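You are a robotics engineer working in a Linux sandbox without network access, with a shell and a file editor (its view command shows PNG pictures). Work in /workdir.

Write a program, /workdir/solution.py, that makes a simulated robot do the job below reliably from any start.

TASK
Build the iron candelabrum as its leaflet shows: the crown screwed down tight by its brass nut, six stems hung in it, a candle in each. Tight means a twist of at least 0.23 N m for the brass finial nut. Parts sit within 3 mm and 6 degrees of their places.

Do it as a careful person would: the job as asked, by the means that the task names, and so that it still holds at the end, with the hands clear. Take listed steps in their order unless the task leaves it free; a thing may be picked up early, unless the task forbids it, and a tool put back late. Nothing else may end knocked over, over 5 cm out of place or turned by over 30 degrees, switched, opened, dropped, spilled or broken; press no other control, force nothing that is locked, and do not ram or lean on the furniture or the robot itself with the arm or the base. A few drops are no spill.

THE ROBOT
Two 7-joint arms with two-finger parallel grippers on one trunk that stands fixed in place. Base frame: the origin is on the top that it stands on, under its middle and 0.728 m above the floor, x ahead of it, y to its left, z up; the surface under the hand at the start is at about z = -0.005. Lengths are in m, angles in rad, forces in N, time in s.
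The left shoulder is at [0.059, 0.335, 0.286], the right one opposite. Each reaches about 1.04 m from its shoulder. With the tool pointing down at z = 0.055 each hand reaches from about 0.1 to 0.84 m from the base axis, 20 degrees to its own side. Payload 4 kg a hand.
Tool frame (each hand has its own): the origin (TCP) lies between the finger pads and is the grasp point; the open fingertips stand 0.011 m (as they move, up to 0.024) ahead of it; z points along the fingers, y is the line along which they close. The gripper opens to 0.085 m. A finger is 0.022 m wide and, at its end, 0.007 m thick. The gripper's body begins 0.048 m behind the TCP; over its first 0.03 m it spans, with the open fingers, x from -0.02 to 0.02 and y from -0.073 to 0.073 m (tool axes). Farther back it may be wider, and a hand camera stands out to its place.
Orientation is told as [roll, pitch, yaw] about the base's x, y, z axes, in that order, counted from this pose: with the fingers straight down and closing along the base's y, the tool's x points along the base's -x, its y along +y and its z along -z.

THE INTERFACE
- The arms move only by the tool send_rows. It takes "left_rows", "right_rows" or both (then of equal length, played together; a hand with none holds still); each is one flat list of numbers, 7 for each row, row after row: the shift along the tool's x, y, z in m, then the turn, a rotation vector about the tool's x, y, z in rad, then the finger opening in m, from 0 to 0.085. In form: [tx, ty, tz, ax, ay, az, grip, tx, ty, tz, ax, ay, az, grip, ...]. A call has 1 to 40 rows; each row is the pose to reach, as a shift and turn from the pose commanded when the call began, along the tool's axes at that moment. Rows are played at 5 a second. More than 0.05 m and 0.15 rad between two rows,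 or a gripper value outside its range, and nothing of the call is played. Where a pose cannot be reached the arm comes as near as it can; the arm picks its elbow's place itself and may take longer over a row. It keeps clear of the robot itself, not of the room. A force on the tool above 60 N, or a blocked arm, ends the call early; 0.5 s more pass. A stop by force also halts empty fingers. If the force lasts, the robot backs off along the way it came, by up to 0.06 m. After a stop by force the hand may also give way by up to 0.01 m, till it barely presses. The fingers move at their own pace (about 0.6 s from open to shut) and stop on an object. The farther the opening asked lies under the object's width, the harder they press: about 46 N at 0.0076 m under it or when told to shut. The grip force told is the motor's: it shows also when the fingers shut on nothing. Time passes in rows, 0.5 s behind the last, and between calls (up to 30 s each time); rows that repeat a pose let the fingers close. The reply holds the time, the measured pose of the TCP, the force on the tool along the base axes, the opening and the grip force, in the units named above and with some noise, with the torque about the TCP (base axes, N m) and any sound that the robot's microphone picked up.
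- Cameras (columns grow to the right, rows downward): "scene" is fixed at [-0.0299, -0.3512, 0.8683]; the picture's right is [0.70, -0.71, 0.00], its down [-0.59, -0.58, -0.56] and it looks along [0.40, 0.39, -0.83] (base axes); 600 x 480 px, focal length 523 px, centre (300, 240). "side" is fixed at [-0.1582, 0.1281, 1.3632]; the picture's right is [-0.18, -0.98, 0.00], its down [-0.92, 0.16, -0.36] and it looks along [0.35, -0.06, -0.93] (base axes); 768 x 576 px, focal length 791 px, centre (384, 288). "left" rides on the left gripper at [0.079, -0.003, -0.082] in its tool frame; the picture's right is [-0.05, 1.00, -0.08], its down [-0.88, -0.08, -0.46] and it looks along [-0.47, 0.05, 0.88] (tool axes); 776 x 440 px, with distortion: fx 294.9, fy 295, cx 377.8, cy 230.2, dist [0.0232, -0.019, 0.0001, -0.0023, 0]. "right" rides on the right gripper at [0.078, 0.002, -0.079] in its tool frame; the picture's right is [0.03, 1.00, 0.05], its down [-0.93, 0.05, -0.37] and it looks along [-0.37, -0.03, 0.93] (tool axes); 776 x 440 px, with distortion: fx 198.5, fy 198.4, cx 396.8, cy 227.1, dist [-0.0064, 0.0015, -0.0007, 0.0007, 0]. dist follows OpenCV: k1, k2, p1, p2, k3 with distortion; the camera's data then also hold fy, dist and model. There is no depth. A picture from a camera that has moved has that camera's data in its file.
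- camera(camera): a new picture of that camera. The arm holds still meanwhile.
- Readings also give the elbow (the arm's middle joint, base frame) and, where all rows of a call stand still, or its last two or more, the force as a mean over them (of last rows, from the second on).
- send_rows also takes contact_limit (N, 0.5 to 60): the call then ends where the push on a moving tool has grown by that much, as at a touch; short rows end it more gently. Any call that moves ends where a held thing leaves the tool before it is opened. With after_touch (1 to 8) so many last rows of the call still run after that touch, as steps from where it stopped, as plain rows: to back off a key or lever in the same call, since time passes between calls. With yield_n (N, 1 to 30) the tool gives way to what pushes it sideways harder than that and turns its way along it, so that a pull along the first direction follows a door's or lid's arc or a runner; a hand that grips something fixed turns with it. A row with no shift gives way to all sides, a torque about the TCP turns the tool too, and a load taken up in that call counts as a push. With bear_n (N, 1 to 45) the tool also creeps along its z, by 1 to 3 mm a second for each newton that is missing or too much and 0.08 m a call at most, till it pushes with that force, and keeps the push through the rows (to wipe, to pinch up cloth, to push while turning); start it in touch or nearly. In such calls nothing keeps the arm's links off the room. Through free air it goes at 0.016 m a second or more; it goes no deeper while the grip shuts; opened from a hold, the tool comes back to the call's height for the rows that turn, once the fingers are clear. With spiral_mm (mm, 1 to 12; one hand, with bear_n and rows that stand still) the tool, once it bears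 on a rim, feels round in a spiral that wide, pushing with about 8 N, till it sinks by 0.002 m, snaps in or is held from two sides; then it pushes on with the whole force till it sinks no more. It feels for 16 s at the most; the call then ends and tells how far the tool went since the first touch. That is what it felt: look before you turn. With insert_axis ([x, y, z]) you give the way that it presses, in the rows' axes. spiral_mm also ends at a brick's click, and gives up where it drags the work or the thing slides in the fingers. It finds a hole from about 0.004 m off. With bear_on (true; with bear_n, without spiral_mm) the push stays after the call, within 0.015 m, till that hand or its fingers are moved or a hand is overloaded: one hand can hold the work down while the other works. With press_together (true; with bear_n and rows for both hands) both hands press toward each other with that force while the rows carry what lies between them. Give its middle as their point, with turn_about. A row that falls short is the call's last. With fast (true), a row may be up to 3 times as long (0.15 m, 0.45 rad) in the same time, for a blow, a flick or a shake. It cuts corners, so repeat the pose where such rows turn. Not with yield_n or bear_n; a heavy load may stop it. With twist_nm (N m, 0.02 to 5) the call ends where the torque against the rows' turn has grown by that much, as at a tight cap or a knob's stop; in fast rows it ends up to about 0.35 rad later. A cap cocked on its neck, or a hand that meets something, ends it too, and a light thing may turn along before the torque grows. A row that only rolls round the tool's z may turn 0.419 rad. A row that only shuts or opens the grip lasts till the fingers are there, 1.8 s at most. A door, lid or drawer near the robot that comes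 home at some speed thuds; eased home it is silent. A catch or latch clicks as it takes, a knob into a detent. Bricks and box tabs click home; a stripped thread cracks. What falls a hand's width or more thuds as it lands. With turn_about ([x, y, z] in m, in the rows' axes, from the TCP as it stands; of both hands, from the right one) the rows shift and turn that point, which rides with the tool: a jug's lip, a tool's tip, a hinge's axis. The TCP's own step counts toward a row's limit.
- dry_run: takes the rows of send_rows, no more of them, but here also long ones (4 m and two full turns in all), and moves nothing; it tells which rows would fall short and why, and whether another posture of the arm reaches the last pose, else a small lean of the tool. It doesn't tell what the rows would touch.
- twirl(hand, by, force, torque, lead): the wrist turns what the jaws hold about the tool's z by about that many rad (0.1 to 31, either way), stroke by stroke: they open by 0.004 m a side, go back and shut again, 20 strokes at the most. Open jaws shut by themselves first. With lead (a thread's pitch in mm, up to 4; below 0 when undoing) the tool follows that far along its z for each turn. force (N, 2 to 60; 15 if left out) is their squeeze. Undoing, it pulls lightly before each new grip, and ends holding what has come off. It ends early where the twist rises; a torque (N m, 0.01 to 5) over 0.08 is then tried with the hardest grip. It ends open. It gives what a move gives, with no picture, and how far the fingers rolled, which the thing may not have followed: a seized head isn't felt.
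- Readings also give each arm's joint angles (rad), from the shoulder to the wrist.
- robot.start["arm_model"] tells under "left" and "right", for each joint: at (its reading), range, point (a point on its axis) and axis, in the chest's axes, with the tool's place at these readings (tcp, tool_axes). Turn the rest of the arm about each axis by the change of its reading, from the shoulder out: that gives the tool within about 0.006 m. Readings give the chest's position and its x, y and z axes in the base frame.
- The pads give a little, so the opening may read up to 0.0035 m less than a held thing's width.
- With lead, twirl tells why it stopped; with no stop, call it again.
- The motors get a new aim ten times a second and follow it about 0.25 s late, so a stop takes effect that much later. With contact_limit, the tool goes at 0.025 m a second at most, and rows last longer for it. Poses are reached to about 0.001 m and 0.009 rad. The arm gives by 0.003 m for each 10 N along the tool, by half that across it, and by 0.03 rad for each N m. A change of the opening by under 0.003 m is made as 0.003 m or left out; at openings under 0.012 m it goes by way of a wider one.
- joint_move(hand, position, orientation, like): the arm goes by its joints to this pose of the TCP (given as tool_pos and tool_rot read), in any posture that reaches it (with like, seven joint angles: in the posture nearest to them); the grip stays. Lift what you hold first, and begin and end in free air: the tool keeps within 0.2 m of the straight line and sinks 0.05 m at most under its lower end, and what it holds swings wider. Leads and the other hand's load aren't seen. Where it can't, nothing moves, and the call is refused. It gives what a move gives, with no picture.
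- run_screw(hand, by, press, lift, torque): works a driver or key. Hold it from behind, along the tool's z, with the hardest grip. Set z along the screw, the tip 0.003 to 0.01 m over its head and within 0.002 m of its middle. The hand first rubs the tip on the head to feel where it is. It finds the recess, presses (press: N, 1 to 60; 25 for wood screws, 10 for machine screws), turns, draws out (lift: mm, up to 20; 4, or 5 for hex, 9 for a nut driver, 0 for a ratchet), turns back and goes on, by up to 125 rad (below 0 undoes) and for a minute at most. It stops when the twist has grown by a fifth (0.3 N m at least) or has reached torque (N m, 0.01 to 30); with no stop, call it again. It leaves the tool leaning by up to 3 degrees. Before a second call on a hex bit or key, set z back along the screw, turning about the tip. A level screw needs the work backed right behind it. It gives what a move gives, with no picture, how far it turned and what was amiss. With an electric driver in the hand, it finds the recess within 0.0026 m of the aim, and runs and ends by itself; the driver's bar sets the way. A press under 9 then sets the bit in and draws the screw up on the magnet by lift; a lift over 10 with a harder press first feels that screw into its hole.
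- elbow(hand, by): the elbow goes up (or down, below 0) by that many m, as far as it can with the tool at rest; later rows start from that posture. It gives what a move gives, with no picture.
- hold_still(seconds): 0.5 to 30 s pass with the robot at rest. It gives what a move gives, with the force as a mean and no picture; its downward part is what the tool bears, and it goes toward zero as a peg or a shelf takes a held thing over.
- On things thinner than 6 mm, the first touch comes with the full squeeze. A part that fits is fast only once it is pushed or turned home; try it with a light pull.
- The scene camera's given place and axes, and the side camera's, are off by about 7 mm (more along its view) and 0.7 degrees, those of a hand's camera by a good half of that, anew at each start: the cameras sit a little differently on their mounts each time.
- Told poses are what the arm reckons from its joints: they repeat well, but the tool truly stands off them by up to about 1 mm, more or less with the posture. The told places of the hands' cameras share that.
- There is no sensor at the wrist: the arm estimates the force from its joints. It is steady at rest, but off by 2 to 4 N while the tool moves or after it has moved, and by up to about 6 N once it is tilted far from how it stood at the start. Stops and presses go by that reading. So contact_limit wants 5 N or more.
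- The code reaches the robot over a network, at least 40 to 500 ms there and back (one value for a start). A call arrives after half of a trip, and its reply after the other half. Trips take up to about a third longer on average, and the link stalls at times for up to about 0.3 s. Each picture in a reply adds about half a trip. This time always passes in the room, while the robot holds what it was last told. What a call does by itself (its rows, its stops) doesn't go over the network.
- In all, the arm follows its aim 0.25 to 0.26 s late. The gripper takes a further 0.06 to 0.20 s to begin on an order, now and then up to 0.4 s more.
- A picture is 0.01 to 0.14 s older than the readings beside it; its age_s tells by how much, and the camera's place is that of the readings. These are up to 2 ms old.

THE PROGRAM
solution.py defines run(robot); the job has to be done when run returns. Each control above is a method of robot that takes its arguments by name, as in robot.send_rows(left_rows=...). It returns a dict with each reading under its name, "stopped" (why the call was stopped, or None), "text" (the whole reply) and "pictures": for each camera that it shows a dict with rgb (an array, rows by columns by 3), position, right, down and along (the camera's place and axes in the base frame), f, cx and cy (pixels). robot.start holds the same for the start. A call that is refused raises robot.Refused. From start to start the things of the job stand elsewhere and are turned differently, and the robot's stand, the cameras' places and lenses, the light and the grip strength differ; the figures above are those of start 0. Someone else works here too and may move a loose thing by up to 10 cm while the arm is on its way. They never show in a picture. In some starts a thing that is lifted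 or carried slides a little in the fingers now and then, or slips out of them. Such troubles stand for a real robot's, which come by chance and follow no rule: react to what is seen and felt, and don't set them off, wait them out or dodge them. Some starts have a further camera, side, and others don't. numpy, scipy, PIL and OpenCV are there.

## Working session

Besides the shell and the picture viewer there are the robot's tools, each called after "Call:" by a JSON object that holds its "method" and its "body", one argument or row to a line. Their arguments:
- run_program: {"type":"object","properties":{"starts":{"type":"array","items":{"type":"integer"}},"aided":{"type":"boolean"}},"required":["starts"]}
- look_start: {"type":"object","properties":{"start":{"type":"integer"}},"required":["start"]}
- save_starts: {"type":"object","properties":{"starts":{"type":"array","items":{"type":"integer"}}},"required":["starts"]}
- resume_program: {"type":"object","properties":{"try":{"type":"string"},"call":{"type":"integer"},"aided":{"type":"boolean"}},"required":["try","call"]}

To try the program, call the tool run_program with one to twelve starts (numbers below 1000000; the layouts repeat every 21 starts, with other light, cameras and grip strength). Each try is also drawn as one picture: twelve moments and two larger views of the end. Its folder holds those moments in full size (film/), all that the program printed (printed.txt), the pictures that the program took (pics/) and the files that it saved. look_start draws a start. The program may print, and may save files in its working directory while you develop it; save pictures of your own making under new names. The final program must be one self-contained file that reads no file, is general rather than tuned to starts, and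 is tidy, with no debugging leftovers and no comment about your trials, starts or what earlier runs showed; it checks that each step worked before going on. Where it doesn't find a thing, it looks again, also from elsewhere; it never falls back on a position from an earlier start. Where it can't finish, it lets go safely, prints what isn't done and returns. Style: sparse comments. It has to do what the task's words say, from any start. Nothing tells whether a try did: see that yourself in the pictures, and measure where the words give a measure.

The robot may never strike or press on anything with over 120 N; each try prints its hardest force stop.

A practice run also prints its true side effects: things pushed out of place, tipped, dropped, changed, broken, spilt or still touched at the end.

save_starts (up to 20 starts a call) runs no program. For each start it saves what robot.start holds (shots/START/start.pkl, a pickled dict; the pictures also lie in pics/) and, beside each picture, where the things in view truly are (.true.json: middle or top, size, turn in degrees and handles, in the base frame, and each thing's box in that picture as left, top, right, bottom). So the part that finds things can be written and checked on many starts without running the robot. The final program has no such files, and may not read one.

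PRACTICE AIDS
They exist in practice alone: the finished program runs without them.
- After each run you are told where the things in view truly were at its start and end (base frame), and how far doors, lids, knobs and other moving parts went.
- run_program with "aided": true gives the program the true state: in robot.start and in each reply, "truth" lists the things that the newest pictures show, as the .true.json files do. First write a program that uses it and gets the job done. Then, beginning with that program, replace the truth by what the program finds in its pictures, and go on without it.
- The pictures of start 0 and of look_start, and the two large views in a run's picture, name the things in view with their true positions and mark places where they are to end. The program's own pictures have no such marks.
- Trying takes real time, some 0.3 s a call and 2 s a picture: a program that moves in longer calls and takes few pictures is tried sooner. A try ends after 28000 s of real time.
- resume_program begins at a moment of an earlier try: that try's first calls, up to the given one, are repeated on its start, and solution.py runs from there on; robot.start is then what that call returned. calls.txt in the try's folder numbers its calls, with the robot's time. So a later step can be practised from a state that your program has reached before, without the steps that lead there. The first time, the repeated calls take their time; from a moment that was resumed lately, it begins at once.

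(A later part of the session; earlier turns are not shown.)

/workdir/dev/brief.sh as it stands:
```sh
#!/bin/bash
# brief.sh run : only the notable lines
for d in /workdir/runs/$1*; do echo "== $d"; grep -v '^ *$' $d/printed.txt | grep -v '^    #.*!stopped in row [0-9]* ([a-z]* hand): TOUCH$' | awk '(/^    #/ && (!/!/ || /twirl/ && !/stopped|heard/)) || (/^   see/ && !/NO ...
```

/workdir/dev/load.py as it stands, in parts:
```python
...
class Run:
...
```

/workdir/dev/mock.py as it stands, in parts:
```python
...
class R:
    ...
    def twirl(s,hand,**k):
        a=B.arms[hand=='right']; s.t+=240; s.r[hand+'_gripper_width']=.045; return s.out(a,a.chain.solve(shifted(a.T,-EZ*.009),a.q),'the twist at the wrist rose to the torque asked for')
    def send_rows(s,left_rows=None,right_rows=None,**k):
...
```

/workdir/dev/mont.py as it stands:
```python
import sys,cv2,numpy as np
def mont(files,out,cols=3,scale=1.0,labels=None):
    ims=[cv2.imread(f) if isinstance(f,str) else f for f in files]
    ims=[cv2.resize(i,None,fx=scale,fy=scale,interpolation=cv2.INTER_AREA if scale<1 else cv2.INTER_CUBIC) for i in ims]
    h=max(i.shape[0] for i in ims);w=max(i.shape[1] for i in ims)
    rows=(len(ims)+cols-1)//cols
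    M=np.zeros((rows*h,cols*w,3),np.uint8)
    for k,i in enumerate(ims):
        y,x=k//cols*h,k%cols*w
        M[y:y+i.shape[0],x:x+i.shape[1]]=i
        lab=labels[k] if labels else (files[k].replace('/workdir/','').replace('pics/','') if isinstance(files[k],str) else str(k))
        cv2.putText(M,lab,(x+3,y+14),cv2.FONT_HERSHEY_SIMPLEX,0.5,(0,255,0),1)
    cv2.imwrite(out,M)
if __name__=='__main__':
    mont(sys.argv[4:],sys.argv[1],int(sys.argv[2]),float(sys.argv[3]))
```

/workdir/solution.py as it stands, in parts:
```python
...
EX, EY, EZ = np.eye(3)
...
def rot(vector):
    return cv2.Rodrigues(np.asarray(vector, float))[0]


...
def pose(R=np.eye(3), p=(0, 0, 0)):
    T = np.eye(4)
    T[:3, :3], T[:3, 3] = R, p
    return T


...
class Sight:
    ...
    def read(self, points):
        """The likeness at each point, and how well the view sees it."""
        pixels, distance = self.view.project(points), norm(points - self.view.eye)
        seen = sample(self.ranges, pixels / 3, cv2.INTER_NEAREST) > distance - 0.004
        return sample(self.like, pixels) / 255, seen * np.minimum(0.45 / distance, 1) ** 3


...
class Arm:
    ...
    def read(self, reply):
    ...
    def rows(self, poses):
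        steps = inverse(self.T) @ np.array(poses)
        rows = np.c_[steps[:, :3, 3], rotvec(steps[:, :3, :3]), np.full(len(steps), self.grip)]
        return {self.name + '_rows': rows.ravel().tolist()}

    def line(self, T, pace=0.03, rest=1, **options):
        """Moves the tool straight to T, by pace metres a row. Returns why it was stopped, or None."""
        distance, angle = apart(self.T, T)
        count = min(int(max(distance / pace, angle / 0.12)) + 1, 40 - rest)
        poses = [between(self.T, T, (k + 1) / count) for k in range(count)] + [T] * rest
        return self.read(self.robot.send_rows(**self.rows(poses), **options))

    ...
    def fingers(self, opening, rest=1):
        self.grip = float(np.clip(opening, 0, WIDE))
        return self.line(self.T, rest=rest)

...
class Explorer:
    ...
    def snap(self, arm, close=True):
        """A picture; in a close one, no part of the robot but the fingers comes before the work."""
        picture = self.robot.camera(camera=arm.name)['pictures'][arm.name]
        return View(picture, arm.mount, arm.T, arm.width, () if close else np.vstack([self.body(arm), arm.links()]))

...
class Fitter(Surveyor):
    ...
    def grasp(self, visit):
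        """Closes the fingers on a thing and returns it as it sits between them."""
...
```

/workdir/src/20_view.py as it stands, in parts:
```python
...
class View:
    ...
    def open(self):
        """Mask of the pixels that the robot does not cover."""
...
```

```bash
cd /workdir && cat dev/mk.sh && dev/mk.sh /workdir/runs/017_start8 168 && cat >> solution.py <<'EOF'

def _tighten(self, visit):
    arm, nut, crown = visit.arm, visit.site.thing, visit.site.carrier
    def mz(): return np.round(arm.reply[arm.name + '_moment'], 3)
    def truth():
        self.snap(arm)
        print('      ', [(x['name'][-5:], x['centre'][2], x.get('turn')) for x in self.robot.truth if x['name'].split()[-1] in ('nut', 'foot', 'crown')])
    self.grasp(visit); print(mz()); truth(); print([x for x in self.robot.truth if 'nut' in x['name']])
    T0 = arm.T; stopped = None; total = 0
    while not stopped:
        r = self.robot.twirl(hand=arm.name, by=12, force=20, lead=1.5, torque=0.1); stopped = arm.read(r); print(mz(), [k for k in r if not k.startswith(('left','right'))]); total += r['fingers rolled']
        truth()
        arm.grip = arm.width
        arm.line(pose(arm.T[:3, :3], T0[:3, 3] - EZ * min(total / 6.28 * 0.0015, 0.009)))
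    arm.line(pose(T0[:3, :3], arm.T[:3, 3])); print('open', mz())
    arm.fingers(0, 3); print('shut', mz())
    for k in range(14):
        arm.line(arm.T @ pose(rot(EZ * 0.05)), rest=2); print(k, mz()); truth()
    arm.line(arm.T @ pose(rot(-EZ * 0.03)), rest=2); print('back', mz())
    arm.fingers(0.05, 3); print('open', mz()); arm.fingers(0, 3); print('shut', mz())
    for k in range(6):
        arm.read(self.robot.send_rows(**arm.rows([arm.T] * 5 + [arm.T @ pose(rot(EZ * 0.05))] * 3), bear_n=20, bear_on=True)); print(k, mz()); truth()
    arm.fingers(0.05, 3); print('open', mz()); truth()
    raise SystemError
Fitter.tighten = _tighten
EOF
```

```text
#!/bin/bash
# mk.sh [folder call] : development build
cd /workdir; cat src/*.py dev/log.py > solution.py
if [ -n "$1" ]; then echo "RESUME = ('/workdir/runs/$1', $2)" >> solution.py; else echo "RESUME = None" >> solution.py; fi
python -c "import solution"
```

Call:
{"method": "resume_program", "body": {
  "try": "017_start8",
  "call": 168,
  "aided": true
}}

```text
start 8: the program ran to its end; ended at 406 s after 2 calls; force stops 0; side effects: none; picture: runs/018_start8/film.png
truly, at the start (base frame, m): candelabrum foot middle [0.342, 0.054, 0.07], turned -135.0 degrees; iron crown ring middle [0.415, 0.354, 0.008], turned -84.0 degrees; iron candle stem middle [0.43, -0.167, 0.067], turned -93.0 degrees; thin dinner candle middle [0.298, -0.117, 0.047], turned -93.0 degrees; iron candle stem middle [0.426, -0.239, 0.067], turned -93.0 degrees; thin dinner candle middle [0.295, -0.167, 0.047], turned -93.0 degrees; iron candle stem middle [0.422, -0.31, 0.067], turned -93.0 degrees; thin dinner candle middle [0.292, -0.217, 0.047], turned -93.0 degrees; iron candle stem middle [0.502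, -0.171, 0.067], turned -93.0 degrees; thin dinner candle middle [0.289, -0.266, 0.047], turned -93.0 degrees; iron candle stem middle [0.498, -0.243, 0.067], turned -93.0 degrees; thin dinner candle middle [0.286, -0.316, 0.047], turned -93.0 degrees; iron candle stem middle [0.494, -0.315, 0.067], turned -93.0 degrees; thin dinner candle middle [0.283, -0.366, 0.047], turned -93.0 degrees; brass finial nut middle [0.136, 0.25, 0.01], turned 78.0 degrees; small red wine bottle middle [0.245, -0.61, 0.074], turned 87.0 degrees
truly, at the end (base frame, m): candelabrum foot middle [0.337, 0.059, 0.07], turned -135.0 degrees; iron crown ring middle [0.337, 0.06, 0.133], turned -90.0 degrees; iron candle stem middle [0.43, -0.167, 0.067], turned -93.0 degrees; thin dinner candle middle [0.298, -0.117, 0.047], turned -93.0 degrees; iron candle stem middle [0.426, -0.239, 0.067], turned -93.0 degrees; thin dinner candle middle [0.295, -0.167, 0.047], turned -93.0 degrees; iron candle stem middle [0.422, -0.31, 0.067], turned -93.0 degrees; thin dinner candle middle [0.292, -0.217, 0.047], turned -93.0 degrees; iron candle stem middle [0.502, -0.171, 0.067], turned -93.0 degrees; thin dinner candle middle [0.289, -0.266, 0.047], turned -93.0 degrees; iron candle stem middle [0.498, -0.243, 0.067], turned -93.0 degrees; thin dinner candle middle [0.286, -0.316, 0.047], turned -93.0 degrees; iron candle stem middle [0.494, -0.315, 0.067], turned -93.0 degrees; thin dinner candle middle [0.283, -0.366, 0.047], turned -93.0 degrees; brass finial nut middle [0.337, 0.059, 0.161], turned -119.0 degrees; turned oak post middle [0.034, -0.609, 0.115], turned -93.0 degrees
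```

```bash
cd /workdir && grep -v '^ *$' runs/018_start8/printed.txt | tail -8 | cut -c1-200; sed -i "s#/workdir/runs//workdir/runs/#/workdir/runs/#" solution.py; grep -n "^RESUME" solution.py
```

```text
  File "solution.py", line 2313, in build
    def build(s): _restore(s, *RESUME); _N[0] += 2; s.work()
                  ~~~~~~~~^^^^^^^^^^^^
  File "solution.py", line 2301, in _restore
    d = _p.load(open(folder + '/states.pkl', 'rb'))[0][call]
                ~~~~^^^^^^^^^^^^^^^^^^^^^^^^^^^^^^
FileNotFoundError: [Errno 2] No such file or directory: '/workdir/runs//workdir/runs/017_start8/states.pkl'
END t405 cpu1 calls 0 pics 0
2320:RESUME = ('/workdir/runs/017_start8', 168)
```

Call:
{"method": "resume_program", "body": {
  "try": "017_start8",
  "call": 168,
  "aided": true
}}

```text
start 8: the program ran to its end; ended at 661 s after 71 calls; force stops 0; side effects: cb crown is still touched; picture: runs/019_start8/film.png
truly, at the start (base frame, m): candelabrum foot middle [0.342, 0.054, 0.07], turned -135.0 degrees; iron crown ring middle [0.415, 0.354, 0.008], turned -84.0 degrees; iron candle stem middle [0.43, -0.167, 0.067], turned -93.0 degrees; thin dinner candle middle [0.298, -0.117, 0.047], turned -93.0 degrees; iron candle stem middle [0.426, -0.239, 0.067], turned -93.0 degrees; thin dinner candle middle [0.295, -0.167, 0.047], turned -93.0 degrees; iron candle stem middle [0.422, -0.31, 0.067], turned -93.0 degrees; thin dinner candle middle [0.292, -0.217, 0.047], turned -93.0 degrees; iron candle stem middle [0.502, -0.171, 0.067], turned -93.0 degrees; thin dinner candle middle [0.289, -0.266, 0.047], turned -93.0 degrees; iron candle stem middle [0.498, -0.243, 0.067], turned -93.0 degrees; thin dinner candle middle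 [0.286, -0.316, 0.047], turned -93.0 degrees; iron candle stem middle [0.494, -0.315, 0.067], turned -93.0 degrees; thin dinner candle middle [0.283, -0.366, 0.047], turned -93.0 degrees; brass finial nut middle [0.136, 0.25, 0.01], turned 78.0 degrees; small red wine bottle middle [0.245, -0.61, 0.074], turned 87.0 degrees
truly, at the end (base frame, m): candelabrum foot middle [0.337, 0.061, 0.07], turned -158.0 degrees; iron crown ring middle [0.337, 0.06, 0.133], turned -112.0 degrees; iron candle stem middle [0.43, -0.167, 0.067], turned -93.0 degrees; thin dinner candle middle [0.298, -0.117, 0.047], turned -93.0 degrees; iron candle stem middle [0.426, -0.239, 0.067], turned -93.0 degrees; thin dinner candle middle [0.295, -0.167, 0.047], turned -93.0 degrees; iron candle stem middle [0.422, -0.31, 0.067], turned -93.0 degrees; thin dinner candle middle [0.292, -0.217, 0.047], turned -93.0 degrees; iron candle stem middle [0.502, -0.171, 0.067], turned -93.0 degrees; thin dinner candle middle [0.289, -0.266, 0.047], turned -93.0 degrees; iron candle stem middle [0.498, -0.243, 0.067], turned -93.0 degrees; thin dinner candle middle [0.286, -0.316, 0.047], turned -93.0 degrees; iron candle stem middle [0.494, -0.315, 0.067], turned -93.0 degrees; thin dinner candle middle [0.283, -0.366, 0.047], turned -93.0 degrees; brass finial nut middle [0.337, 0.061, 0.154], turned 98.0 degrees; candelabrum leaflet middle [0.69, 0.104, 0.137], turned -94.0 degrees
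```

```bash
cd /workdir && grep -v '^ *$' runs/019_start8/printed.txt | sed -n '8,200p' | cut -c1-230 | grep -v "^    #.*send_" 
```

```text
    #176 joint r t426 [420.1 -477.1 363.2] F [ 1.  1. -2.] w49.6
    #177 joint r t430 [337.6 59.3 242.6] F [ 0.  0. -0.] w49.6
   see nut [338.3 60.2 140.0] t0.0 moved [0.7 1.1 -0.2] m0.54 n1   TRUE [-1.3 -1.2 -2.2] t0
   see nut [338.3 60.2 139.5] t0.0 moved [0.1 -0.1 -0.5] m0.59 n2   TRUE [-1.3 -1.2 -1.7] t0
[ 0.   -0.04  0.32]
       [(' foot', 0.07, None), ('l nut', 0.161, None)]
[{'name': 'brass finial nut', 'centre': [0.338, 0.059, 0.161], 'size': [0.032, 0.032, 0.046], 'yaw': -119.0, 'tilt': 0, 'foot_top_z': [0.138, 0.184]}]
    #184 twirl r t488 [337.6 59.4 165.4] F [-0. -0. -2.] w48.0 !fingers rolled: 12.008 !strokes: 5
[ 0.24 -0.3   0.  ] ['stopped', 'text', 't', 'chest position', 'chest axes', 'fingers rolled', 'strokes', 'truth', 'pictures']
       [(' foot', 0.07, None), ('l nut', 0.158, None)]
    #187 twirl r t550 [337.8 59.2 162.2] F [ 2. -0. -2.] w48.0 !fingers rolled: 12.008 !strokes: 5
[0.25 0.32 0.08] ['stopped', 'text', 't', 'chest position', 'chest axes', 'fingers rolled', 'strokes', 'truth', 'pictures']
       [(' foot', 0.07, None), ('l nut', 0.156, None)]
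    #190 twirl r t607 [337.5 59.9 159.8] F [ 0.  1. -2.] w48.0 !fingers rolled: 9.163 !strokes: 6 !stopped: the twist at the wrist rose to the torque asked for
[ 0.09 -0.13  0.07] ['stopped', 'text', 't', 'chest position', 'chest axes', 'fingers rolled', 'strokes', 'truth', 'pictures']
       [(' foot', 0.07, None), ('l nut', 0.154, None)]
open [ 0.    0.48 -0.07]
shut [ 0.06  0.46 -0.06]
0 [0.08 0.43 0.09]
       [(' foot', 0.07, None), ('l nut', 0.154, None)]
1 [0.03 0.24 0.11]
       [(' foot', 0.07, None), ('l nut', 0.154, None)]
2 [0.09 0.06 0.25]
       [(' foot', 0.07, None), ('l nut', 0.154, None)]
3 [-0.08 -0.07  0.21]
       [(' foot', 0.07, None), ('l nut', 0.154, None)]
4 [-0.06  0.03  0.33]
       [(' foot', 0.07, None), ('l nut', 0.154, None)]
5 [-0.12 -0.13  0.48]
       [(' foot', 0.07, None), ('l nut', 0.154, None)]
6 [-0.16  0.24  0.35]
       [(' foot', 0.07, None), ('l nut', 0.154, None)]
7 [-0.01  0.05  0.29]
       [(' foot', 0.07, None), ('l nut', 0.154, None)]
8 [0.04 0.03 0.35]
       [(' foot', 0.07, None), ('l nut', 0.154, None)]
9 [-0.09  0.15  0.38]
       [(' foot', 0.07, None), ('l nut', 0.154, None)]
10 [-0.1   0.2   0.16]
       [(' foot', 0.07, None), ('l nut', 0.154, None)]
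11 [0.14 0.06 0.58]
       [(' foot', 0.07, None), ('l nut', 0.154, None)]
12 [0.12 0.19 0.31]
       [(' foot', 0.07, None), ('l nut', 0.154, None)]
13 [-0.24  0.41  0.36]
       [(' foot', 0.07, None), ('l nut', 0.154, None)]
back [0.11 0.48 0.1 ]
open [0.   0.54 0.1 ]
shut [-0.11  0.48  0.21]
0 [-0.09  0.3   0.23]
       [(' foot', 0.07, None), ('l nut', 0.154, None)]
1 [-0.17  0.2   0.38]
       [(' foot', 0.07, None), ('l nut', 0.154, None)]
2 [-0.46  0.29  0.67]
       [(' foot', 0.07, None), ('l nut', 0.154, None)]
3 [-0.28  0.19  0.5 ]
       [(' foot', 0.07, None), ('l nut', 0.154, None)]
4 [-0.74  0.11  0.33]
       [(' foot', 0.07, None), ('l nut', 0.154, None)]
5 [-0.54  0.14  0.36]
       [(' foot', 0.07, None), ('l nut', 0.154, None)]
open [-0.15 -0.14  0.08]
       [(' foot', 0.07, None), ('l nut', 0.154, None)]
CRASH Traceback (most recent call last):
  File "solution.py", line 2315, in run
    try: _run(r)
         ~~~~^^^
  File "solution.py", line 2233, in run
    builder.build()
    ~~~~~~~~~~~~~^^
  File "solution.py", line 2313, in build
    def build(s): _restore(s, *RESUME); _N[0] += 2; s.work()
                                                    ~~~~~~^^
  File "solution.py", line 2219, in work
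    if self.step():
       ~~~~~~~~~^^
  File "solution.py", line 2264, in g
    r = f(s, *a, **k)
  File "solution.py", line 2186, in step
    return bool(bench.mounted(NUT)) and self.screw_down()
                                        ~~~~~~~~~~~~~~~^^
  File "solution.py", line 2161, in screw_down
    self.tighten(visit)
    ~~~~~~~~~~~~^^^^^^^
  File "solution.py", line 2344, in _tighten
    raise SystemError
SystemError
END t661 cpu3 calls 239 pics 27
```

```bash
cd /workdir && cat > dev/t_yaw.py <<'EOF'
import pickle,sys
for name in sys.argv[1:]:
    raw=pickle.load(open('/workdir/runs/'+name+'/states.pkl','rb'))[1]
    last=None; print('==',name); out=[]
    for r in raw:
        d={x['name'].split()[-1]:x for x in r[2] or []}
        if 'nut' in d and 'foot' in d and d['nut']['centre'][2]>0.12 and not r[3] or 'nut' in d and 'foot' in d and r[3] and r[3][0] in('stem','candle'):
            s=(round((d['nut']['yaw']-d['foot']['yaw'])%360), d['foot']['yaw'], d['nut']['centre'][2])
            if s!=last: out.append('%d:%s'%(r[0],s))
            last=s
    print(' '.join(out))
EOF
python dev/t_yaw.py 019_start8 017_start8 017_start5 017_start2 017_start3 017_start4 017_start6 017_start7 017_start14
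```

```text
== 019_start8
178:(16, -135.0, 0.161) 185:(48, -135.0, 0.158) 188:(80, -135.0, 0.156) 191:(267, -135.0, 0.154) 196:(266, -135.0, 0.154) 198:(264, -135.0, 0.154) 200:(262, -135.0, 0.154) 202:(260, -135.0, 0.154) 204:(258, -135.0, 0.154) 206:(258, -137.0, 0.154) 208:(257, -139.0, 0.154) 210:(257, -141.0, 0.154) 212:(257, -144.0, 0.154) 214:(257, -147.0, 0.154) 216:(257, -150.0, 0.154) 218:(257, -153.0, 0.154) 220:(257, -155.0, 0.154) 222:(256, -157.0, 0.154) 227:(257, -158.0, 0.154) 233:(256, -158.0, 0.154)
== 017_start8
118:(181, -135.0, 0.197) 136:(134, -134.0, 0.197) 154:(331, -135.0, 0.2) 168:(16, -135.0, 0.161) 186:(257, -163.0, 0.154) 210:(253, 142.0, 0.154)
== 017_start5
111:(139, 39.0, 0.158) 125:(298, -15.0, 0.151) 148:(299, -15.0, 0.151) 180:(298, -14.0, 0.151) 199:(299, -15.0, 0.151)
== 017_start2
127:(299, 146.0, 0.147) 142:(322, 146.0, 0.14) 166:(319, 146.0, 0.14)
== 017_start3
92:(347, 69.0, 0.178) 107:(302, 69.0, 0.141) 127:(230, 67.0, 0.135) 150:(229, 66.0, 0.135)
== 017_start4
90:(251, -106.0, 0.156) 109:(250, -107.0, 0.148)
== 017_start6
88:(46, -157.0, 0.153) 103:(261, -157.0, 0.145) 125:(257, -157.0, 0.145)
== 017_start7
103:(325, 53.0, 0.151) 117:(33, 53.0, 0.144)
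== 017_start14
85:(140, 8.0, 0.143) 99:(267, 8.0, 0.137)
```

```bash
cd /workdir && dev/brief.sh 017_start14 150 | grep -v "^ INSERT\|^STEP" | head -90; grep -A3 "^shut" runs/019_start8/printed.txt | tail -3 | cut -c1-120;  grep "bear_n" runs/019_start8/printed.txt | cut -c1-120
```

```text
== /workdir/runs/017_start14
 FOUND 
     strip [210.7 -178.5 -6.4] t0.0 m0.76 missing ['nut', 'stem', 'candle'] hints []
 FOUND missing ['nut', 'stem', 'candle'] hints []
 FOUND 
     candle [217.9 -66.2 -1.6] t0.2 m0.57 missing [] hints []
 GRASP crown [330.1 368.4 -7.3] t0.0 right cost 1.4 lean 0 w3/21 way [0.0 0.0 110.0]
 GRASP nut [109.5 182.8 6.9] t91.5 right cost 2.3 lean 31 w29/47 way [0.0 0.0 110.0]
 GRASP nut [330.6 29.6 124.6] t0.0 right cost 1.5 lean 0 w29/47 way [0.0 -0.0 8.2]
    #96 twirl r t377 [332.5 28.3 147.2] F [-0.  1.  0.] w42.0 !fingers rolled: 8.29 !strokes: 5 !stopped: the twist at the wrist rose to the torque as
 GRASP stem [337.6 -112.0 6.7] t0.2 right cost 1.1 lean 0 w24/42 way [0.1 -0.2 76.5]
 GRASP stem [403.1 -116.6 6.5] t0.2 right cost 1.1 lean 0 w24/42 way [-0.3 0.0 76.5]
 GRASP stem [333.5 -176.9 6.6] t0.2 right cost 1.2 lean 0 w24/42 way [0.1 -0.3 76.5]
 GRASP stem [329.0 -241.6 6.7] t0.2 right cost 1.2 lean 15 w24/42 way [0.2 -0.3 76.5]
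 GRASP stem [457.8 -122.3 -4.0] t75.5 right cost 2.0 lean 15 w24/40 way [0.0 0.0 110.0]
the fingers missed the stem
   see stem [457.7 -122.4 -3.6] t76.0 moved [-1.7 -2.8 -0.5] m0.10 n5 NOT SEEN  TRUE [-74.8 -17.3 0.0] t76
 FOUND missing ['stem'] hints []
 FOUND 
     stem [356.4 -217.0 -2.3] t77.1 m0.47 missing [] hints []
 GRASP stem [489.9 -260.2 -3.3] t75.7 left cost 1.7 lean 14 w24/42 way [0.0 0.0 110.0]
 GRASP candle [218.0 -66.2 -0.7] t0.3 left cost 2.0 lean 0 w18/34 way [-0.1 -0.1 23.9]
 GRASP candle [214.8 -111.4 -1.8] t0.1 left cost 1.0 lean 0 w18/36 way [0.0 0.0 23.9]
 GRASP candle [211.9 -156.3 -1.9] t0.3 left cost 0.7 lean 0 w18/36 way [-0.1 -0.1 23.9]
    #292 send_ l t761 [438.6 29.7 209.3] F [1. 1. 2.] w17.9 bear_n=6 spiral_mm=3.5 !the left tool went since the first touch: [-0.0018, 0.0026, -0.019
 GRASP candle [209.1 -201.0 -2.0] t0.4 left cost 0.7 lean 0 w18/36 way [-0.1 -0.1 23.9]
 GRASP candle [206.8 -246.7 -1.5] t0.9 left cost 0.9 lean 0 w18/36 way [-0.4 0.1 23.9]
the candle has moved in the fingers
  askew candle [281.6 118.4 179.4] t1.7 m 0.77 0.52 0.57 0.63  TRUE [-0.9 0.8 -3.1] t0
 INSPECTED candle [281.9 118.0 178.4] t0.4 slid [0.4 0.2 1.1] m 0.52 0.52 0.52  TRUE [0.0 -0.3 -2.1] t0
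 FOUND missing [] hints []
Not done: 1 x stem not in place; 1 x candle not in place
END t919 cpu102 calls 364 pics 106
    #226 send_ r t645 [339.6 61.0 155.6] F [ 0. -5. 17.] w31.2 bear_n=20
0 [-0.09  0.3   0.23]
       [(' foot', 0.07, None), ('l nut', 0.154, None)]
    #226 send_ r t645 [339.6 61.0 155.6] F [ 0. -5. 17.] w31.2 bear_n=20
    #228 send_ r t647 [340.6 61.2 154.2] F [ 2. -5. 20.] w31.6 bear_n=20
    #230 send_ r t650 [341.3 61.5 154.1] F [ 3. -4. 20.] w31.6 bear_n=20
    #232 send_ r t653 [342.2 61.3 154.1] F [ 4. -4. 20.] w31.6 bear_n=20
    #234 send_ r t656 [342.9 61.0 154.1] F [ 4. -3. 21.] w31.6 bear_n=20
    #236 send_ r t658 [343.6 61.0 154.4] F [ 6. -4. 20.] w31.6 bear_n=20
```

```bash
cd /workdir && cat src/70_plan.py src/72_grips.py
```

```text
# ---------------------------------------------------------------- reaching

class Reach:
    """Where one arm can go while the other stays as it is, or rests."""

    def __init__(self, arm, bench, body, without=()):
        self.arm, self.bench = arm, bench
        clouds = [(bench.solid(without), 0)] + [(body[body[:, 3] == r, :3], r) for r in np.unique(body[:, 3])]
        self.obstacles = Obstacles(clouds, [(bench.wall[0], bench.wall[1] - 0.01)] if bench.wall else [], bench.table)
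        self.room = self.obstacles.room

    def postures(self, T):
        """The postures for a tool pose in which the arm is clear, and how awkward each is."""
        chain = self.arm.chain
        q = chain.postures(T)
        if not len(q):
            return q, np.zeros(0)
        _, places, axes = chain.forward(q)
        links, margin = arm_balls(places), chain.margin(q)
        gap = np.minimum(self.room(links), self_gap(placed(T, hand_balls(WIDE)), links))
        cost = (30 * (Obstacles.AMPLE - gap) + 12 * np.sum(np.maximum(0.45 - margin, 0) ** 2, 1) + 1.5 * abs(axes[:, 3, 2])
                + 8 * np.sum(np.maximum(0.6 - abs(q[:, [3, 5]]), 0) ** 2, 1) + 0.4 * abs(q[:, 2]) + 0.15 * abs(q[:, 4])
                + self.bench.strangeness(links))
        good = (gap > 0) & (margin.min(axis=1) > 0.08)
        return q[good], cost[good]

    def through(self, tools):
        """First and last postures with which the arm can run straight through these tool poses, and their costs."""
        first, cost = self.postures(tools[0])
        last = first
        for T in tools[1:]:
            following, more = self.postures(T) if len(first) else (first, cost)
            if not len(following):
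                return following, following, more
            steps = abs(last[:, None] - following).max(axis=2)
            good, nearest = steps.min(axis=1) < 0.75, steps.argmin(axis=1)
            first, last, cost = first[good], following[nearest[good]], np.maximum(cost, more[nearest])[good]
        return first, last, cost


def travel_cost(a, b):
    step = abs(a - b)
    return 0.25 * step.max(axis=-1) + 0.2 * step @ JOINT_REACH


def lean(T):
    return np.arccos(np.clip(-T[..., 2, 2], -1, 1))


# ---------------------------------------------------------------- ways to take a part and to put it down

@dataclass(eq=False)
class Grip:
    """A way to hold a part, as the tool's pose in the part's frame. Only a firm one serves to seat it."""
    tool: np.ndarray
    width: float
    cost: float = 0.0
    firm: bool = True


def pinches(tip, ahead, across, width, cost=0.0, firm=True):
    return [Grip(pose(np.stack([np.cross(y, ahead), y, ahead], 1), tip - ahead * fingertip(width)), width, cost, firm)
            for y in (across, -across)]


def round_grips(width, floor, tilts, deepest, cost=0.0, firm=True):
    """Grips across a round body, tilted from its axis; the pads stay above floor and pass the axis by deepest at most."""
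    grips = []
    for tilt in np.radians(tilts):
        sine, cosine = np.sin(tilt), np.cos(tilt)
        past = min(0.007 * sine, deepest - 0.011 * abs(cosine)) * (tilt > 0)
        grips += pinches(EZ * (floor + 0.011 * sine) - EX * past, -cosine * EZ - sine * EX, EY, width, cost + 0.6 * (tilt > 0), firm)
    return grips


def grips_for(shape, size):
    tilts = range(0, 91, 15)
    if shape is FOOT:
        return round_grips(0.0346 * size, 0.107 * size, [0], 0)
    if shape is CROWN:
        out = heading(np.pi / 6)
        return pinches((RING_RADIUS * out + 0.005 * EZ) * size, -EZ, out, 0.003)
    if shape is NUT:
        return round_grips(0.0308 * size, 0.004, [0], 0) + round_grips(0.0308 * size, 0.0025, tilts[2:], 0.0154 * size - 0.003)
    if shape is CANDLE:
        deepest = 0.00965 * size - 0.0028
        return (round_grips(0.0193 * size, 0.057 * size, tilts[:3], 0.012) + round_grips(0.0193 * size, 0.048 * size, tilts[3:], deepest)
                + [grip for floor in (0.004, 0.03) for grip in round_grips(0.0193 * size, floor, (60, 90, 115, 140), deepest, 1, False)])
    return (round_grips(0.0253 * size, CUP_FLOOR * size + 0.003, tilts, 0.013)
            + [grip for floor in (0.012, 0.045) for grip in round_grips(0.01 * size, floor * size, (60, 75, 90, 110, 135), 0.006, 3 - 50 * floor, False)]
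            + pinches((0.0152 * EX + 0.0868 * EZ) * size, -EX, EZ, 0.005, 2, False))


@dataclass(eq=False)
class Site:
    """A pose at which a part is taken or put, and the free ways out of it, each a cost and a list of shifts."""
    thing: Thing
    ways: list
    cost: float = 0.0
    carrier: Thing = None

    def stances(self, grip):
        axis, T = self.thing.axis, self.thing.T
        if axis[2] ** 2 < 0.98:
            up = unit(EZ - axis[2] * axis)
            T = pose(np.stack([up, np.cross(axis, up), axis], 1), T[:3, 3])
        count = 6 if self.thing.shape is CROWN else 24
        return T @ np.array([pose(rot(EZ * 2 * np.pi * k / count)) for k in range(count)]) @ grip.tool


def along_way(shifts, step):
    corners = [np.zeros(3), *shifts]
    return np.vstack([corners[0]] + [np.linspace(a, b, int(norm(b - a) / step) + 2)[1:] for a, b in zip(corners, corners[1:])])


def site_of(thing, bench, cost=0.0):
    carrier = bench.socket(thing)
    if carrier:
        out = thing.axis * (ENTRY[thing.shape] * thing.size + 0.004)
        return Site(thing, [(0, [out, out + EZ * (0.026 if carrier.shape is not STRIP else 0.075)])], cost, carrier)
    up = EZ * (0.006 if thing.shape is FOOT else 0.11)
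    slides = [length * way + 0.003 * EZ for length in (0.012, 0.03, 0.06, 0.1) for way in heading(np.arange(12) * np.pi / 6 + np.arctan2(*thing.axis[1::-1]))]
    obstacles = Obstacles([(bench.solid([thing]), 0)], [], -1)
    ways = []
    for shifts in [[up]] + [[slide, slide + up] for slide in slides]:
        gaps = obstacles.room(thing.balls() + np.pad(along_way(shifts, 0.004), ((0, 0), (0, 1)))[2:, None])
        ways.append((400 * np.maximum(0.0025 - gaps, 0).sum() + 15 * norm(shifts[0][:2]), shifts))
        if ways[0][0] < 0.3:
            break
    return Site(thing, sorted(ways, key=lambda way: way[0])[:3], cost)


@dataclass(eq=False)
class Visit:
    """How an arm stands at a site; the empty hand comes or goes by one shift, the loaded hand by a list of them."""
    cost: float
    arm: Arm
    site: Site
    grip: Grip
    tool: np.ndarray
    opening: float
    empty: np.ndarray
    loaded: list
    first: np.ndarray
    last: np.ndarray


SNUG, TIGHTEST = 0.008, -0.003


def narrowness(gap):
    return np.where(gap > TIGHTEST, 50 * (Obstacles.AMPLE - gap) + 600 * np.maximum(0.005 - gap, 0), np.inf)


def best_visit(reach, sites, grip, coming_from, taking, shunned, limit=np.inf):
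    """The best way to take the part from one of these sites, or to put it there, if one costs less than the limit."""
    empty_hand, shut_hand = hand_with(grip.width + SNUG), hand_with(grip.width)
    toll = 1 if taking else 2
    stances = [(site, T) for site in sites for T in site.stances(grip) if lean(T) < 1.65]
    if not stances:
        return None
    tools = np.array([T for _, T in stances])
    balls = placed(tools, empty_hand)
    plain = np.array([site.cost for site, _ in stances]) + 1.2 * lean(tools) ** 2 + 2 * reach.bench.strangeness(balls) + shunned(reach.arm, tools)
    bounds, best = plain + narrowness(reach.room(balls)), None

    def gap_on(T, hand, shifts):
        return reach.room(placed(T, hand) + np.pad(along_way(shifts, 0.012), ((0, 0), (0, 1)))[:, None]).min()

    for k in np.argsort(bounds):
        if bounds[k] >= limit - 0.3:
            break
        site, T = stances[k]
        q, awkward = reach.postures(T)
        if bounds[k] + (awkward + toll * travel_cost(coming_from, q)).min(initial=np.inf) >= limit:
            continue
        gap, empty = max(((gap_on(T, empty_hand, [shift]), shift) for shift in (-0.075 * T[:3, 2], 0.075 * unit(2 * EZ - T[:3, 2]))),
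                         key=lambda way: round(way[0], 3))
        squeeze, loaded = min(((cost + narrowness(min(gap, gap_on(T, shut_hand, shifts))), shifts) for cost, shifts in site.ways),
                              key=lambda way: way[0])
        path = [shifted(T, shift) for shift in (empty, *along_way(loaded, 0.06))]
        first, last, awkward = reach.through(path if taking else path[::-1])
        costs = plain[k] + squeeze + awkward + toll * travel_cost(coming_from, first)
        if costs.min(initial=np.inf) < limit:
            limit, opening = costs.min(), max(grip.width + SNUG + np.clip(gap - 0.002, 0, 0.01), 0.013)
            best = Visit(limit, reach.arm, site, grip, T, opening, empty, loaded, first[costs.argmin()], last[costs.argmin()])
    return best


def best_transfer(reaches, source, goals, grips, shunned, limit=np.inf):
    """The cheapest way to bring a part from its site to one of the goals: the cost and the visit that takes it."""
    best = None
    for grip, reach in itertools.product(grips, reaches):
        take = best_visit(reach, [source], grip, reach.arm.q, True, shunned, limit - grip.cost - 0.7)
        put = take and best_visit(reach, goals, grip, take.last, False, shunned, limit - grip.cost - take.cost)
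        if put:
            limit, best = grip.cost + take.cost + put.cost, take
    return (limit, best) if best else (np.inf, None)
```

```bash
cd /workdir && sed -n '/GRASP stem \[457.8/,/GRASP stem \[489/p' runs/017_start14/printed.txt | cut -c1-170 | grep -v "joint" | head -40; cat > dev/t_a.py <<'EOF'
exec(open('/workdir/dev/load.py').read())
R=Run('017_start14')
for r in R.raw:
    if 160<r[0]<200: print(r[0],[(x['centre'],x['yaw'],x['tilt']) for x in r[2] if 'stem' in x['name'] and x['tilt']>30])
EOF
python dev/t_a.py
```

```text
 GRASP stem [457.8 -122.3 -4.0] t75.5 right cost 2.0 lean 15 w24/40 way [0.0 0.0 110.0]
    #174 send_ r t515 [276.4 141.3 233.0] F [-1. -1.  0.] w41.2
   see stem [457.7 -122.5 -3.7] t75.8 moved [-0.0 -0.1 0.3] m0.63 n1   TRUE [0.2 0.7 -0.0] t76
    #178 send_ r t524 [488.6 -227.9 69.8] F [-0.  1.  1.] w41.2 contact_limit=8
   see stem [457.7 -122.4 -3.6] t76.0 moved [-0.0 0.1 0.1] m0.37 n2   TRUE [-74.8 -17.3 0.0] t76
    #180 send_ r t526 [486.3 -220.1 37.2] F [-1.  1.  2.] w41.2 contact_limit=8
    #181 send_ r t528 [486.3 -220.2 37.2] F [-1.  1.  3.] w0.0
    #182 send_ r t529 [486.3 -220.2 37.2] F [-1.  1.  3.] w40.0
the fingers missed the stem
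    #183 send_ r t531 [491.4 -239.0 109.8] F [-1.  2. -1.] w40.0
    #184 send_ r t533 [491.3 -239.0 109.7] F [-1.  2. -1.] w85.1
   see rack [366.3 -179.1 -6.9] t0.0 moved [0.1 0.1 0.4] m0.60 n5  
   see stem [489.9 -260.2 -3.3] t75.7 moved [0.2 -0.1 0.6] m0.64 n5   TRUE [-0.8 -0.4 -0.5] t76
   see stem [457.7 -122.4 -3.6] t76.0 moved [-1.7 -2.8 -0.5] m0.10 n5 NOT SEEN  TRUE [-74.8 -17.3 0.0] t76
   see candle [206.8 -246.7 -1.5] t0.9 moved [0.5 -0.4 0.7] m0.47 n2   TRUE [-1.1 0.6 -1.2] t0
 FOUND missing ['stem'] hints []
   see foot [333.7 27.7 -6.4] t0.0 moved [-0.8 -0.2 0.5] m0.74 n5   TRUE [-0.7 0.3 -0.7] t0
   see crown [334.1 28.4 105.7] t0.0 moved [0.4 0.6 -0.3] m0.60 n5   TRUE [-0.1 -0.4 -0.2] t0
   see nut [333.7 28.0 116.7] t0.0 moved [0.3 -0.5 0.5] m0.53 n4   TRUE [-0.7 0.0 -0.7] t0
   see stem [230.8 28.2 47.1] t0.4 moved [0.6 -0.5 -0.5] m0.55 n3   TRUE [-0.6 0.6 0.1] t0
   see stem [282.0 -61.1 47.2] t0.5 moved [-0.2 0.4 -0.4] m0.56 n4   TRUE [-0.2 -0.6 -0.0] t0
   see stem [438.0 28.7 47.3] t0.1 moved [0.3 0.2 -0.3] m0.60 n5   TRUE [-0.1 -0.7 -0.1] t0
   see stem [283.0 118.2 47.2] t0.3 moved [0.3 -0.1 -0.3] m0.58 n4   TRUE [-0.8 0.6 -0.0] t0
   see candle [218.0 -66.2 -0.7] t0.3 moved [0.1 0.1 0.9] m0.54 n2   TRUE [-0.8 0.3 -2.0] t0
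 FOUND 
     stem [356.4 -217.0 -2.3] t77.1 m0.47 missing [] hints []
STEP at call 210 t588 cpu65 [1, 1, 4, 0]
 GRASP stem [489.9 -260.2 -3.3] t75.7 left cost 1.7 lean 14 w24/42 way [0.0 0.0 110.0]
166 [([0.472, -0.17, 0.009], -136.0, 76), ([0.535, -0.24, 0.009], -29.0, 76)]
168 [([0.472, -0.17, 0.009], -136.0, 76), ([0.535, -0.24, 0.009], -29.0, 76)]
173 [([0.472, -0.17, 0.009], -136.0, 76), ([0.535, -0.24, 0.009], -29.0, 76)]
177 [([0.472, -0.17, 0.009], -136.0, 76), ([0.535, -0.24, 0.009], -29.0, 76)]
179 [([0.397, -0.188, 0.009], -49.0, 76), ([0.535, -0.24, 0.009], -29.0, 76)]
186 [([0.397, -0.188, 0.009], -49.0, 76), ([0.535, -0.24, 0.009], -29.0, 76)]
189 [([0.397, -0.188, 0.009], -49.0, 76), ([0.535, -0.24, 0.009], -29.0, 76)]
193 [([0.397, -0.188, 0.009], -49.0, 76), ([0.535, -0.24, 0.009], -29.0, 76)]
195 [([0.397, -0.188, 0.009], -49.0, 76), ([0.535, -0.24, 0.009], -29.0, 76)]
197 [([0.397, -0.188, 0.009], -49.0, 76), ([0.535, -0.24, 0.009], -29.0, 76)]
199 [([0.397, -0.188, 0.009], -49.0, 76), ([0.535, -0.24, 0.009], -29.0, 76)]
```

```bash
cd /workdir && cat dev/mock.py; cat src/15_hand.py | head -60; grep STEP runs/017_start14/printed.txt | tail -3
```

```text
"""mock.py runfolder [call]: plays the planner against a perfect robot (no vision)."""
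import sys,os,pickle,re,time
sys.path.insert(0,'/workdir'); os.chdir('/tmp')
import numpy as np, solution as S
from solution import *
folder='/workdir/runs/'+sys.argv[1]; start=int(re.search(r'start(\d+)',folder).group(1))
st=pickle.load(open(folder+'/states.pkl','rb'))[0]; call=int(sys.argv[2]) if len(sys.argv)>2 else min(st)
class R:
    class Refused(Exception): pass
    def __init__(s):
        s.start=pickle.load(open('/workdir/shots/0/start.pkl','rb')); s.t=0; s.r=dict(s.start)
    def out(s,a,q,stopped=None):
        T=a.chain.forward(q)[0]
        s.r.update({a.name+'_tool_pos':T[:3,3],a.name+'_tool_rot':as_angles(T),a.name+'_joint angles':q,'stopped':stopped,'text':''}); return dict(s.r)
    def joint_move(s,hand,position,orientation,like):
        a=B.arms[hand=='right']; s.t+=abs(a.q-like).max()/.33+1; return s.out(a,np.array(like))
    def camera(s,camera):
        a=B.arms[camera=='right']; T=a.T@a.lens
        return dict(pictures={camera:dict(s.start['pictures'][camera],position=T[:3,3],right=T[:3,0],down=T[:3,1],along=T[:3,2])})
    def twirl(s,hand,**k):
        a=B.arms[hand=='right']; s.t+=240; s.r[hand+'_gripper_width']=.045; return s.out(a,a.chain.solve(shifted(a.T,-EZ*.009),a.q),'the twist at the wrist rose to the torque asked for')
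    def send_rows(s,left_rows=None,right_rows=None,**k):
        a=B.arms[left_rows is None]; rows=np.reshape(left_rows or right_rows,(-1,7)); q=a.q; s.t+=len(rows)*.2+.8
        assert len(rows)<=40; d=np.diff(np.vstack([np.zeros(7),rows]),axis=0); assert norm(d[:,:3]).max()<=.05 and norm(d[:,3:6]).max()<=(.419 if abs(d[:,:5]).max()<1e-6 else .15),d
        if k.get('contact_limit') in (5,6): rows[:,:3]*=1-(.006 if k['contact_limit']==6 else .008)/norm(rows[-1,:3])
        for r in rows:
            q2=a.chain.solve(a.T@pose(rot(r[3:6]),r[:3]),q)
            if q2 is None or a.chain.margin(q2).min()<0: print('   !!! row unreachable'); break
            q=q2
        g=rows[-1,6]; w=a.width if a.load else B.visit.grip.width if B.visit else 0
        s.r[a.name+'_gripper_width']=max(g,w)
        return s.out(a,q,'touch' if k.get('contact_limit') in (5,6) else None)
SMOKE=os.environ.get('SMOKE'); r=R(); B=Builder(S._Robot(r) if SMOKE else r); d=S._restore(B,folder,call)
for a,x in zip(B.arms,d['arms']): r.r[a.name+'_gripper_width']=a.empty_width+.002 if a.load else a.grip; a.read(r.out(a,x[6]))
if SMOKE:
    f0=S.fit
    def f(g,*a,**k): f0(g,*a,**k); return Thing(g.shape,g.T,g.size,.7)
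    S.fit=f; c0=Fitter.check_load; n=[0]
    def c(s,a):
        n[0]+=1
        if n[0]==3: raise Askew('test')
        if n[0]==7: raise Trouble('test')
        return c0(s,a)
    Fitter.check_load=c
else: Explorer.snap=lambda *a:None; Surveyor.confirm=lambda *a,**k:True; Fitter.check_load=lambda s,a,*x,**k:None; Surveyor.review=lambda s,*a,**k:print(' REVIEW')
if os.environ.get('PRE'): exec(os.environ['PRE'])
B.work(); print('UNDONE',B.undone(),'t%.0f cpu%.0f'%(r.t,time.process_time()))
# ---------------------------------------------------------------- shape of the robot

def fingertip(opening):
    """How far the fingertips stand ahead of the TCP."""
    return np.sqrt(0.0575 ** 2 - (opening / 2 - 0.0057) ** 2) - 0.033


def knuckle(opening):
    drive = 0.8 * (1 - opening / WIDE) - 0.13
    return 0.0306 + 0.0318 * np.cos(drive), -0.0835 + 0.0318 * np.sin(drive)


def finger_blocks(opening):
    """The links of both fingers, each as the eight corners of a block in the tool frame."""
    w, tip, (ky, kz) = opening / 2, fingertip(opening), knuckle(opening)
    outlines = [
        (0.011, [(w, tip), (w + 0.0075, tip), (w, tip - 0.038), (w + 0.0075, tip - 0.038)]),
        (0.008, [(w + 0.006, tip - 0.005), (w + 0.009, tip - 0.005), (w + 0.006, tip - 0.036), (w + 0.017, tip - 0.036)]),
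        (0.014, [(w + 0.002, tip - 0.037), (w + 0.018, tip - 0.035), (w + 0.002, tip - 0.052), (w + 0.032, tip - 0.048)]),
        (0.0198, [(w + 0.001, tip - 0.038), (w + 0.014, tip - 0.041), (0.006, -0.074), (0.022, -0.081)]),
        (0.0198, [(w + 0.018, tip - 0.046), (w + 0.032, tip - 0.045), (ky - 0.008, kz), (ky + 0.008, kz)])]
    return [np.array([(sx * x, sy * y, z) for sx in (-1, 1) for y, z in corners])
            for x, corners in outlines for sy in (-1, 1)]


def block(low, high):
    return np.array([(x, y, z) for x in (low[0], high[0]) for z in (low[2], high[2]) for y in (low[1], high[1])])


def skin(corners, step):
    """Points on the faces of an eight-cornered block."""
    c = corners.reshape(2, 2, 2, 3)
    weights = []
    for k in range(3):
        t = np.linspace(0, 1, int(np.ceil(norm(np.diff(c, axis=k)).max() / step)) + 1)
        weights.append(np.stack([1 - t, t], 1))
    grid = np.einsum('ia,jb,kc,abcd->ijkd', *weights, c)
    outer = np.ones(grid.shape[:3], bool)
    outer[1:-1, 1:-1, 1:-1] = False
    return grid[outer]


PALM = block((-0.03, -0.04, -0.095), (0.03, 0.04, -0.064))


def beads(a, b, radius):
    """Balls (x, y, z, radius) that fill a rod."""
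    centres = np.linspace(a, b, int(np.ceil(norm(np.subtract(b, a)) / min(1.2 * radius, 0.03))) + 1)
    return np.c_[centres, np.full(len(centres), radius)]


def placed(T, balls):
    centres = balls[..., :3] @ np.swapaxes(T[..., :3, :3], -1, -2) + T[..., None, :3, 3]
    return np.concatenate([centres, np.broadcast_to(balls[..., 3:], centres.shape[:-1] + (1,))], -1)


@functools.lru_cache(64)
def hand_balls(opening):
    w, tip = opening / 2, fingertip(opening)
    half = [beads((x, w + 0.004, tip - 0.004), (x, w + 0.004, tip - 0.032), 0.004) for x in (-0.007, 0, 0.007)]
STEP at call 338 t855 cpu91 [1, 1, 5, 4]
STEP at call 352 t884 cpu92 [1, 1, 5, 5]
STEP at call 364 t919 cpu99 [1, 1, 5, 5]
```

```bash
cd /workdir && ls runs/017_start14/film/ | head -20; python -c "
import cv2
im=cv2.imread('runs/017_start14/film.png');print(im.shape)
cv2.imwrite('v/a.png',im[im.shape[0]*55//100:])"
```

```text
00_0s.png
01_32s.png
02_62s.png
03_89s.png
04_136s.png
05_178s.png
06_264s.png
07_421s.png
08_521s.png
09_614s.png
10_761s.png
11_919s.png
(1000, 1280, 3)
```

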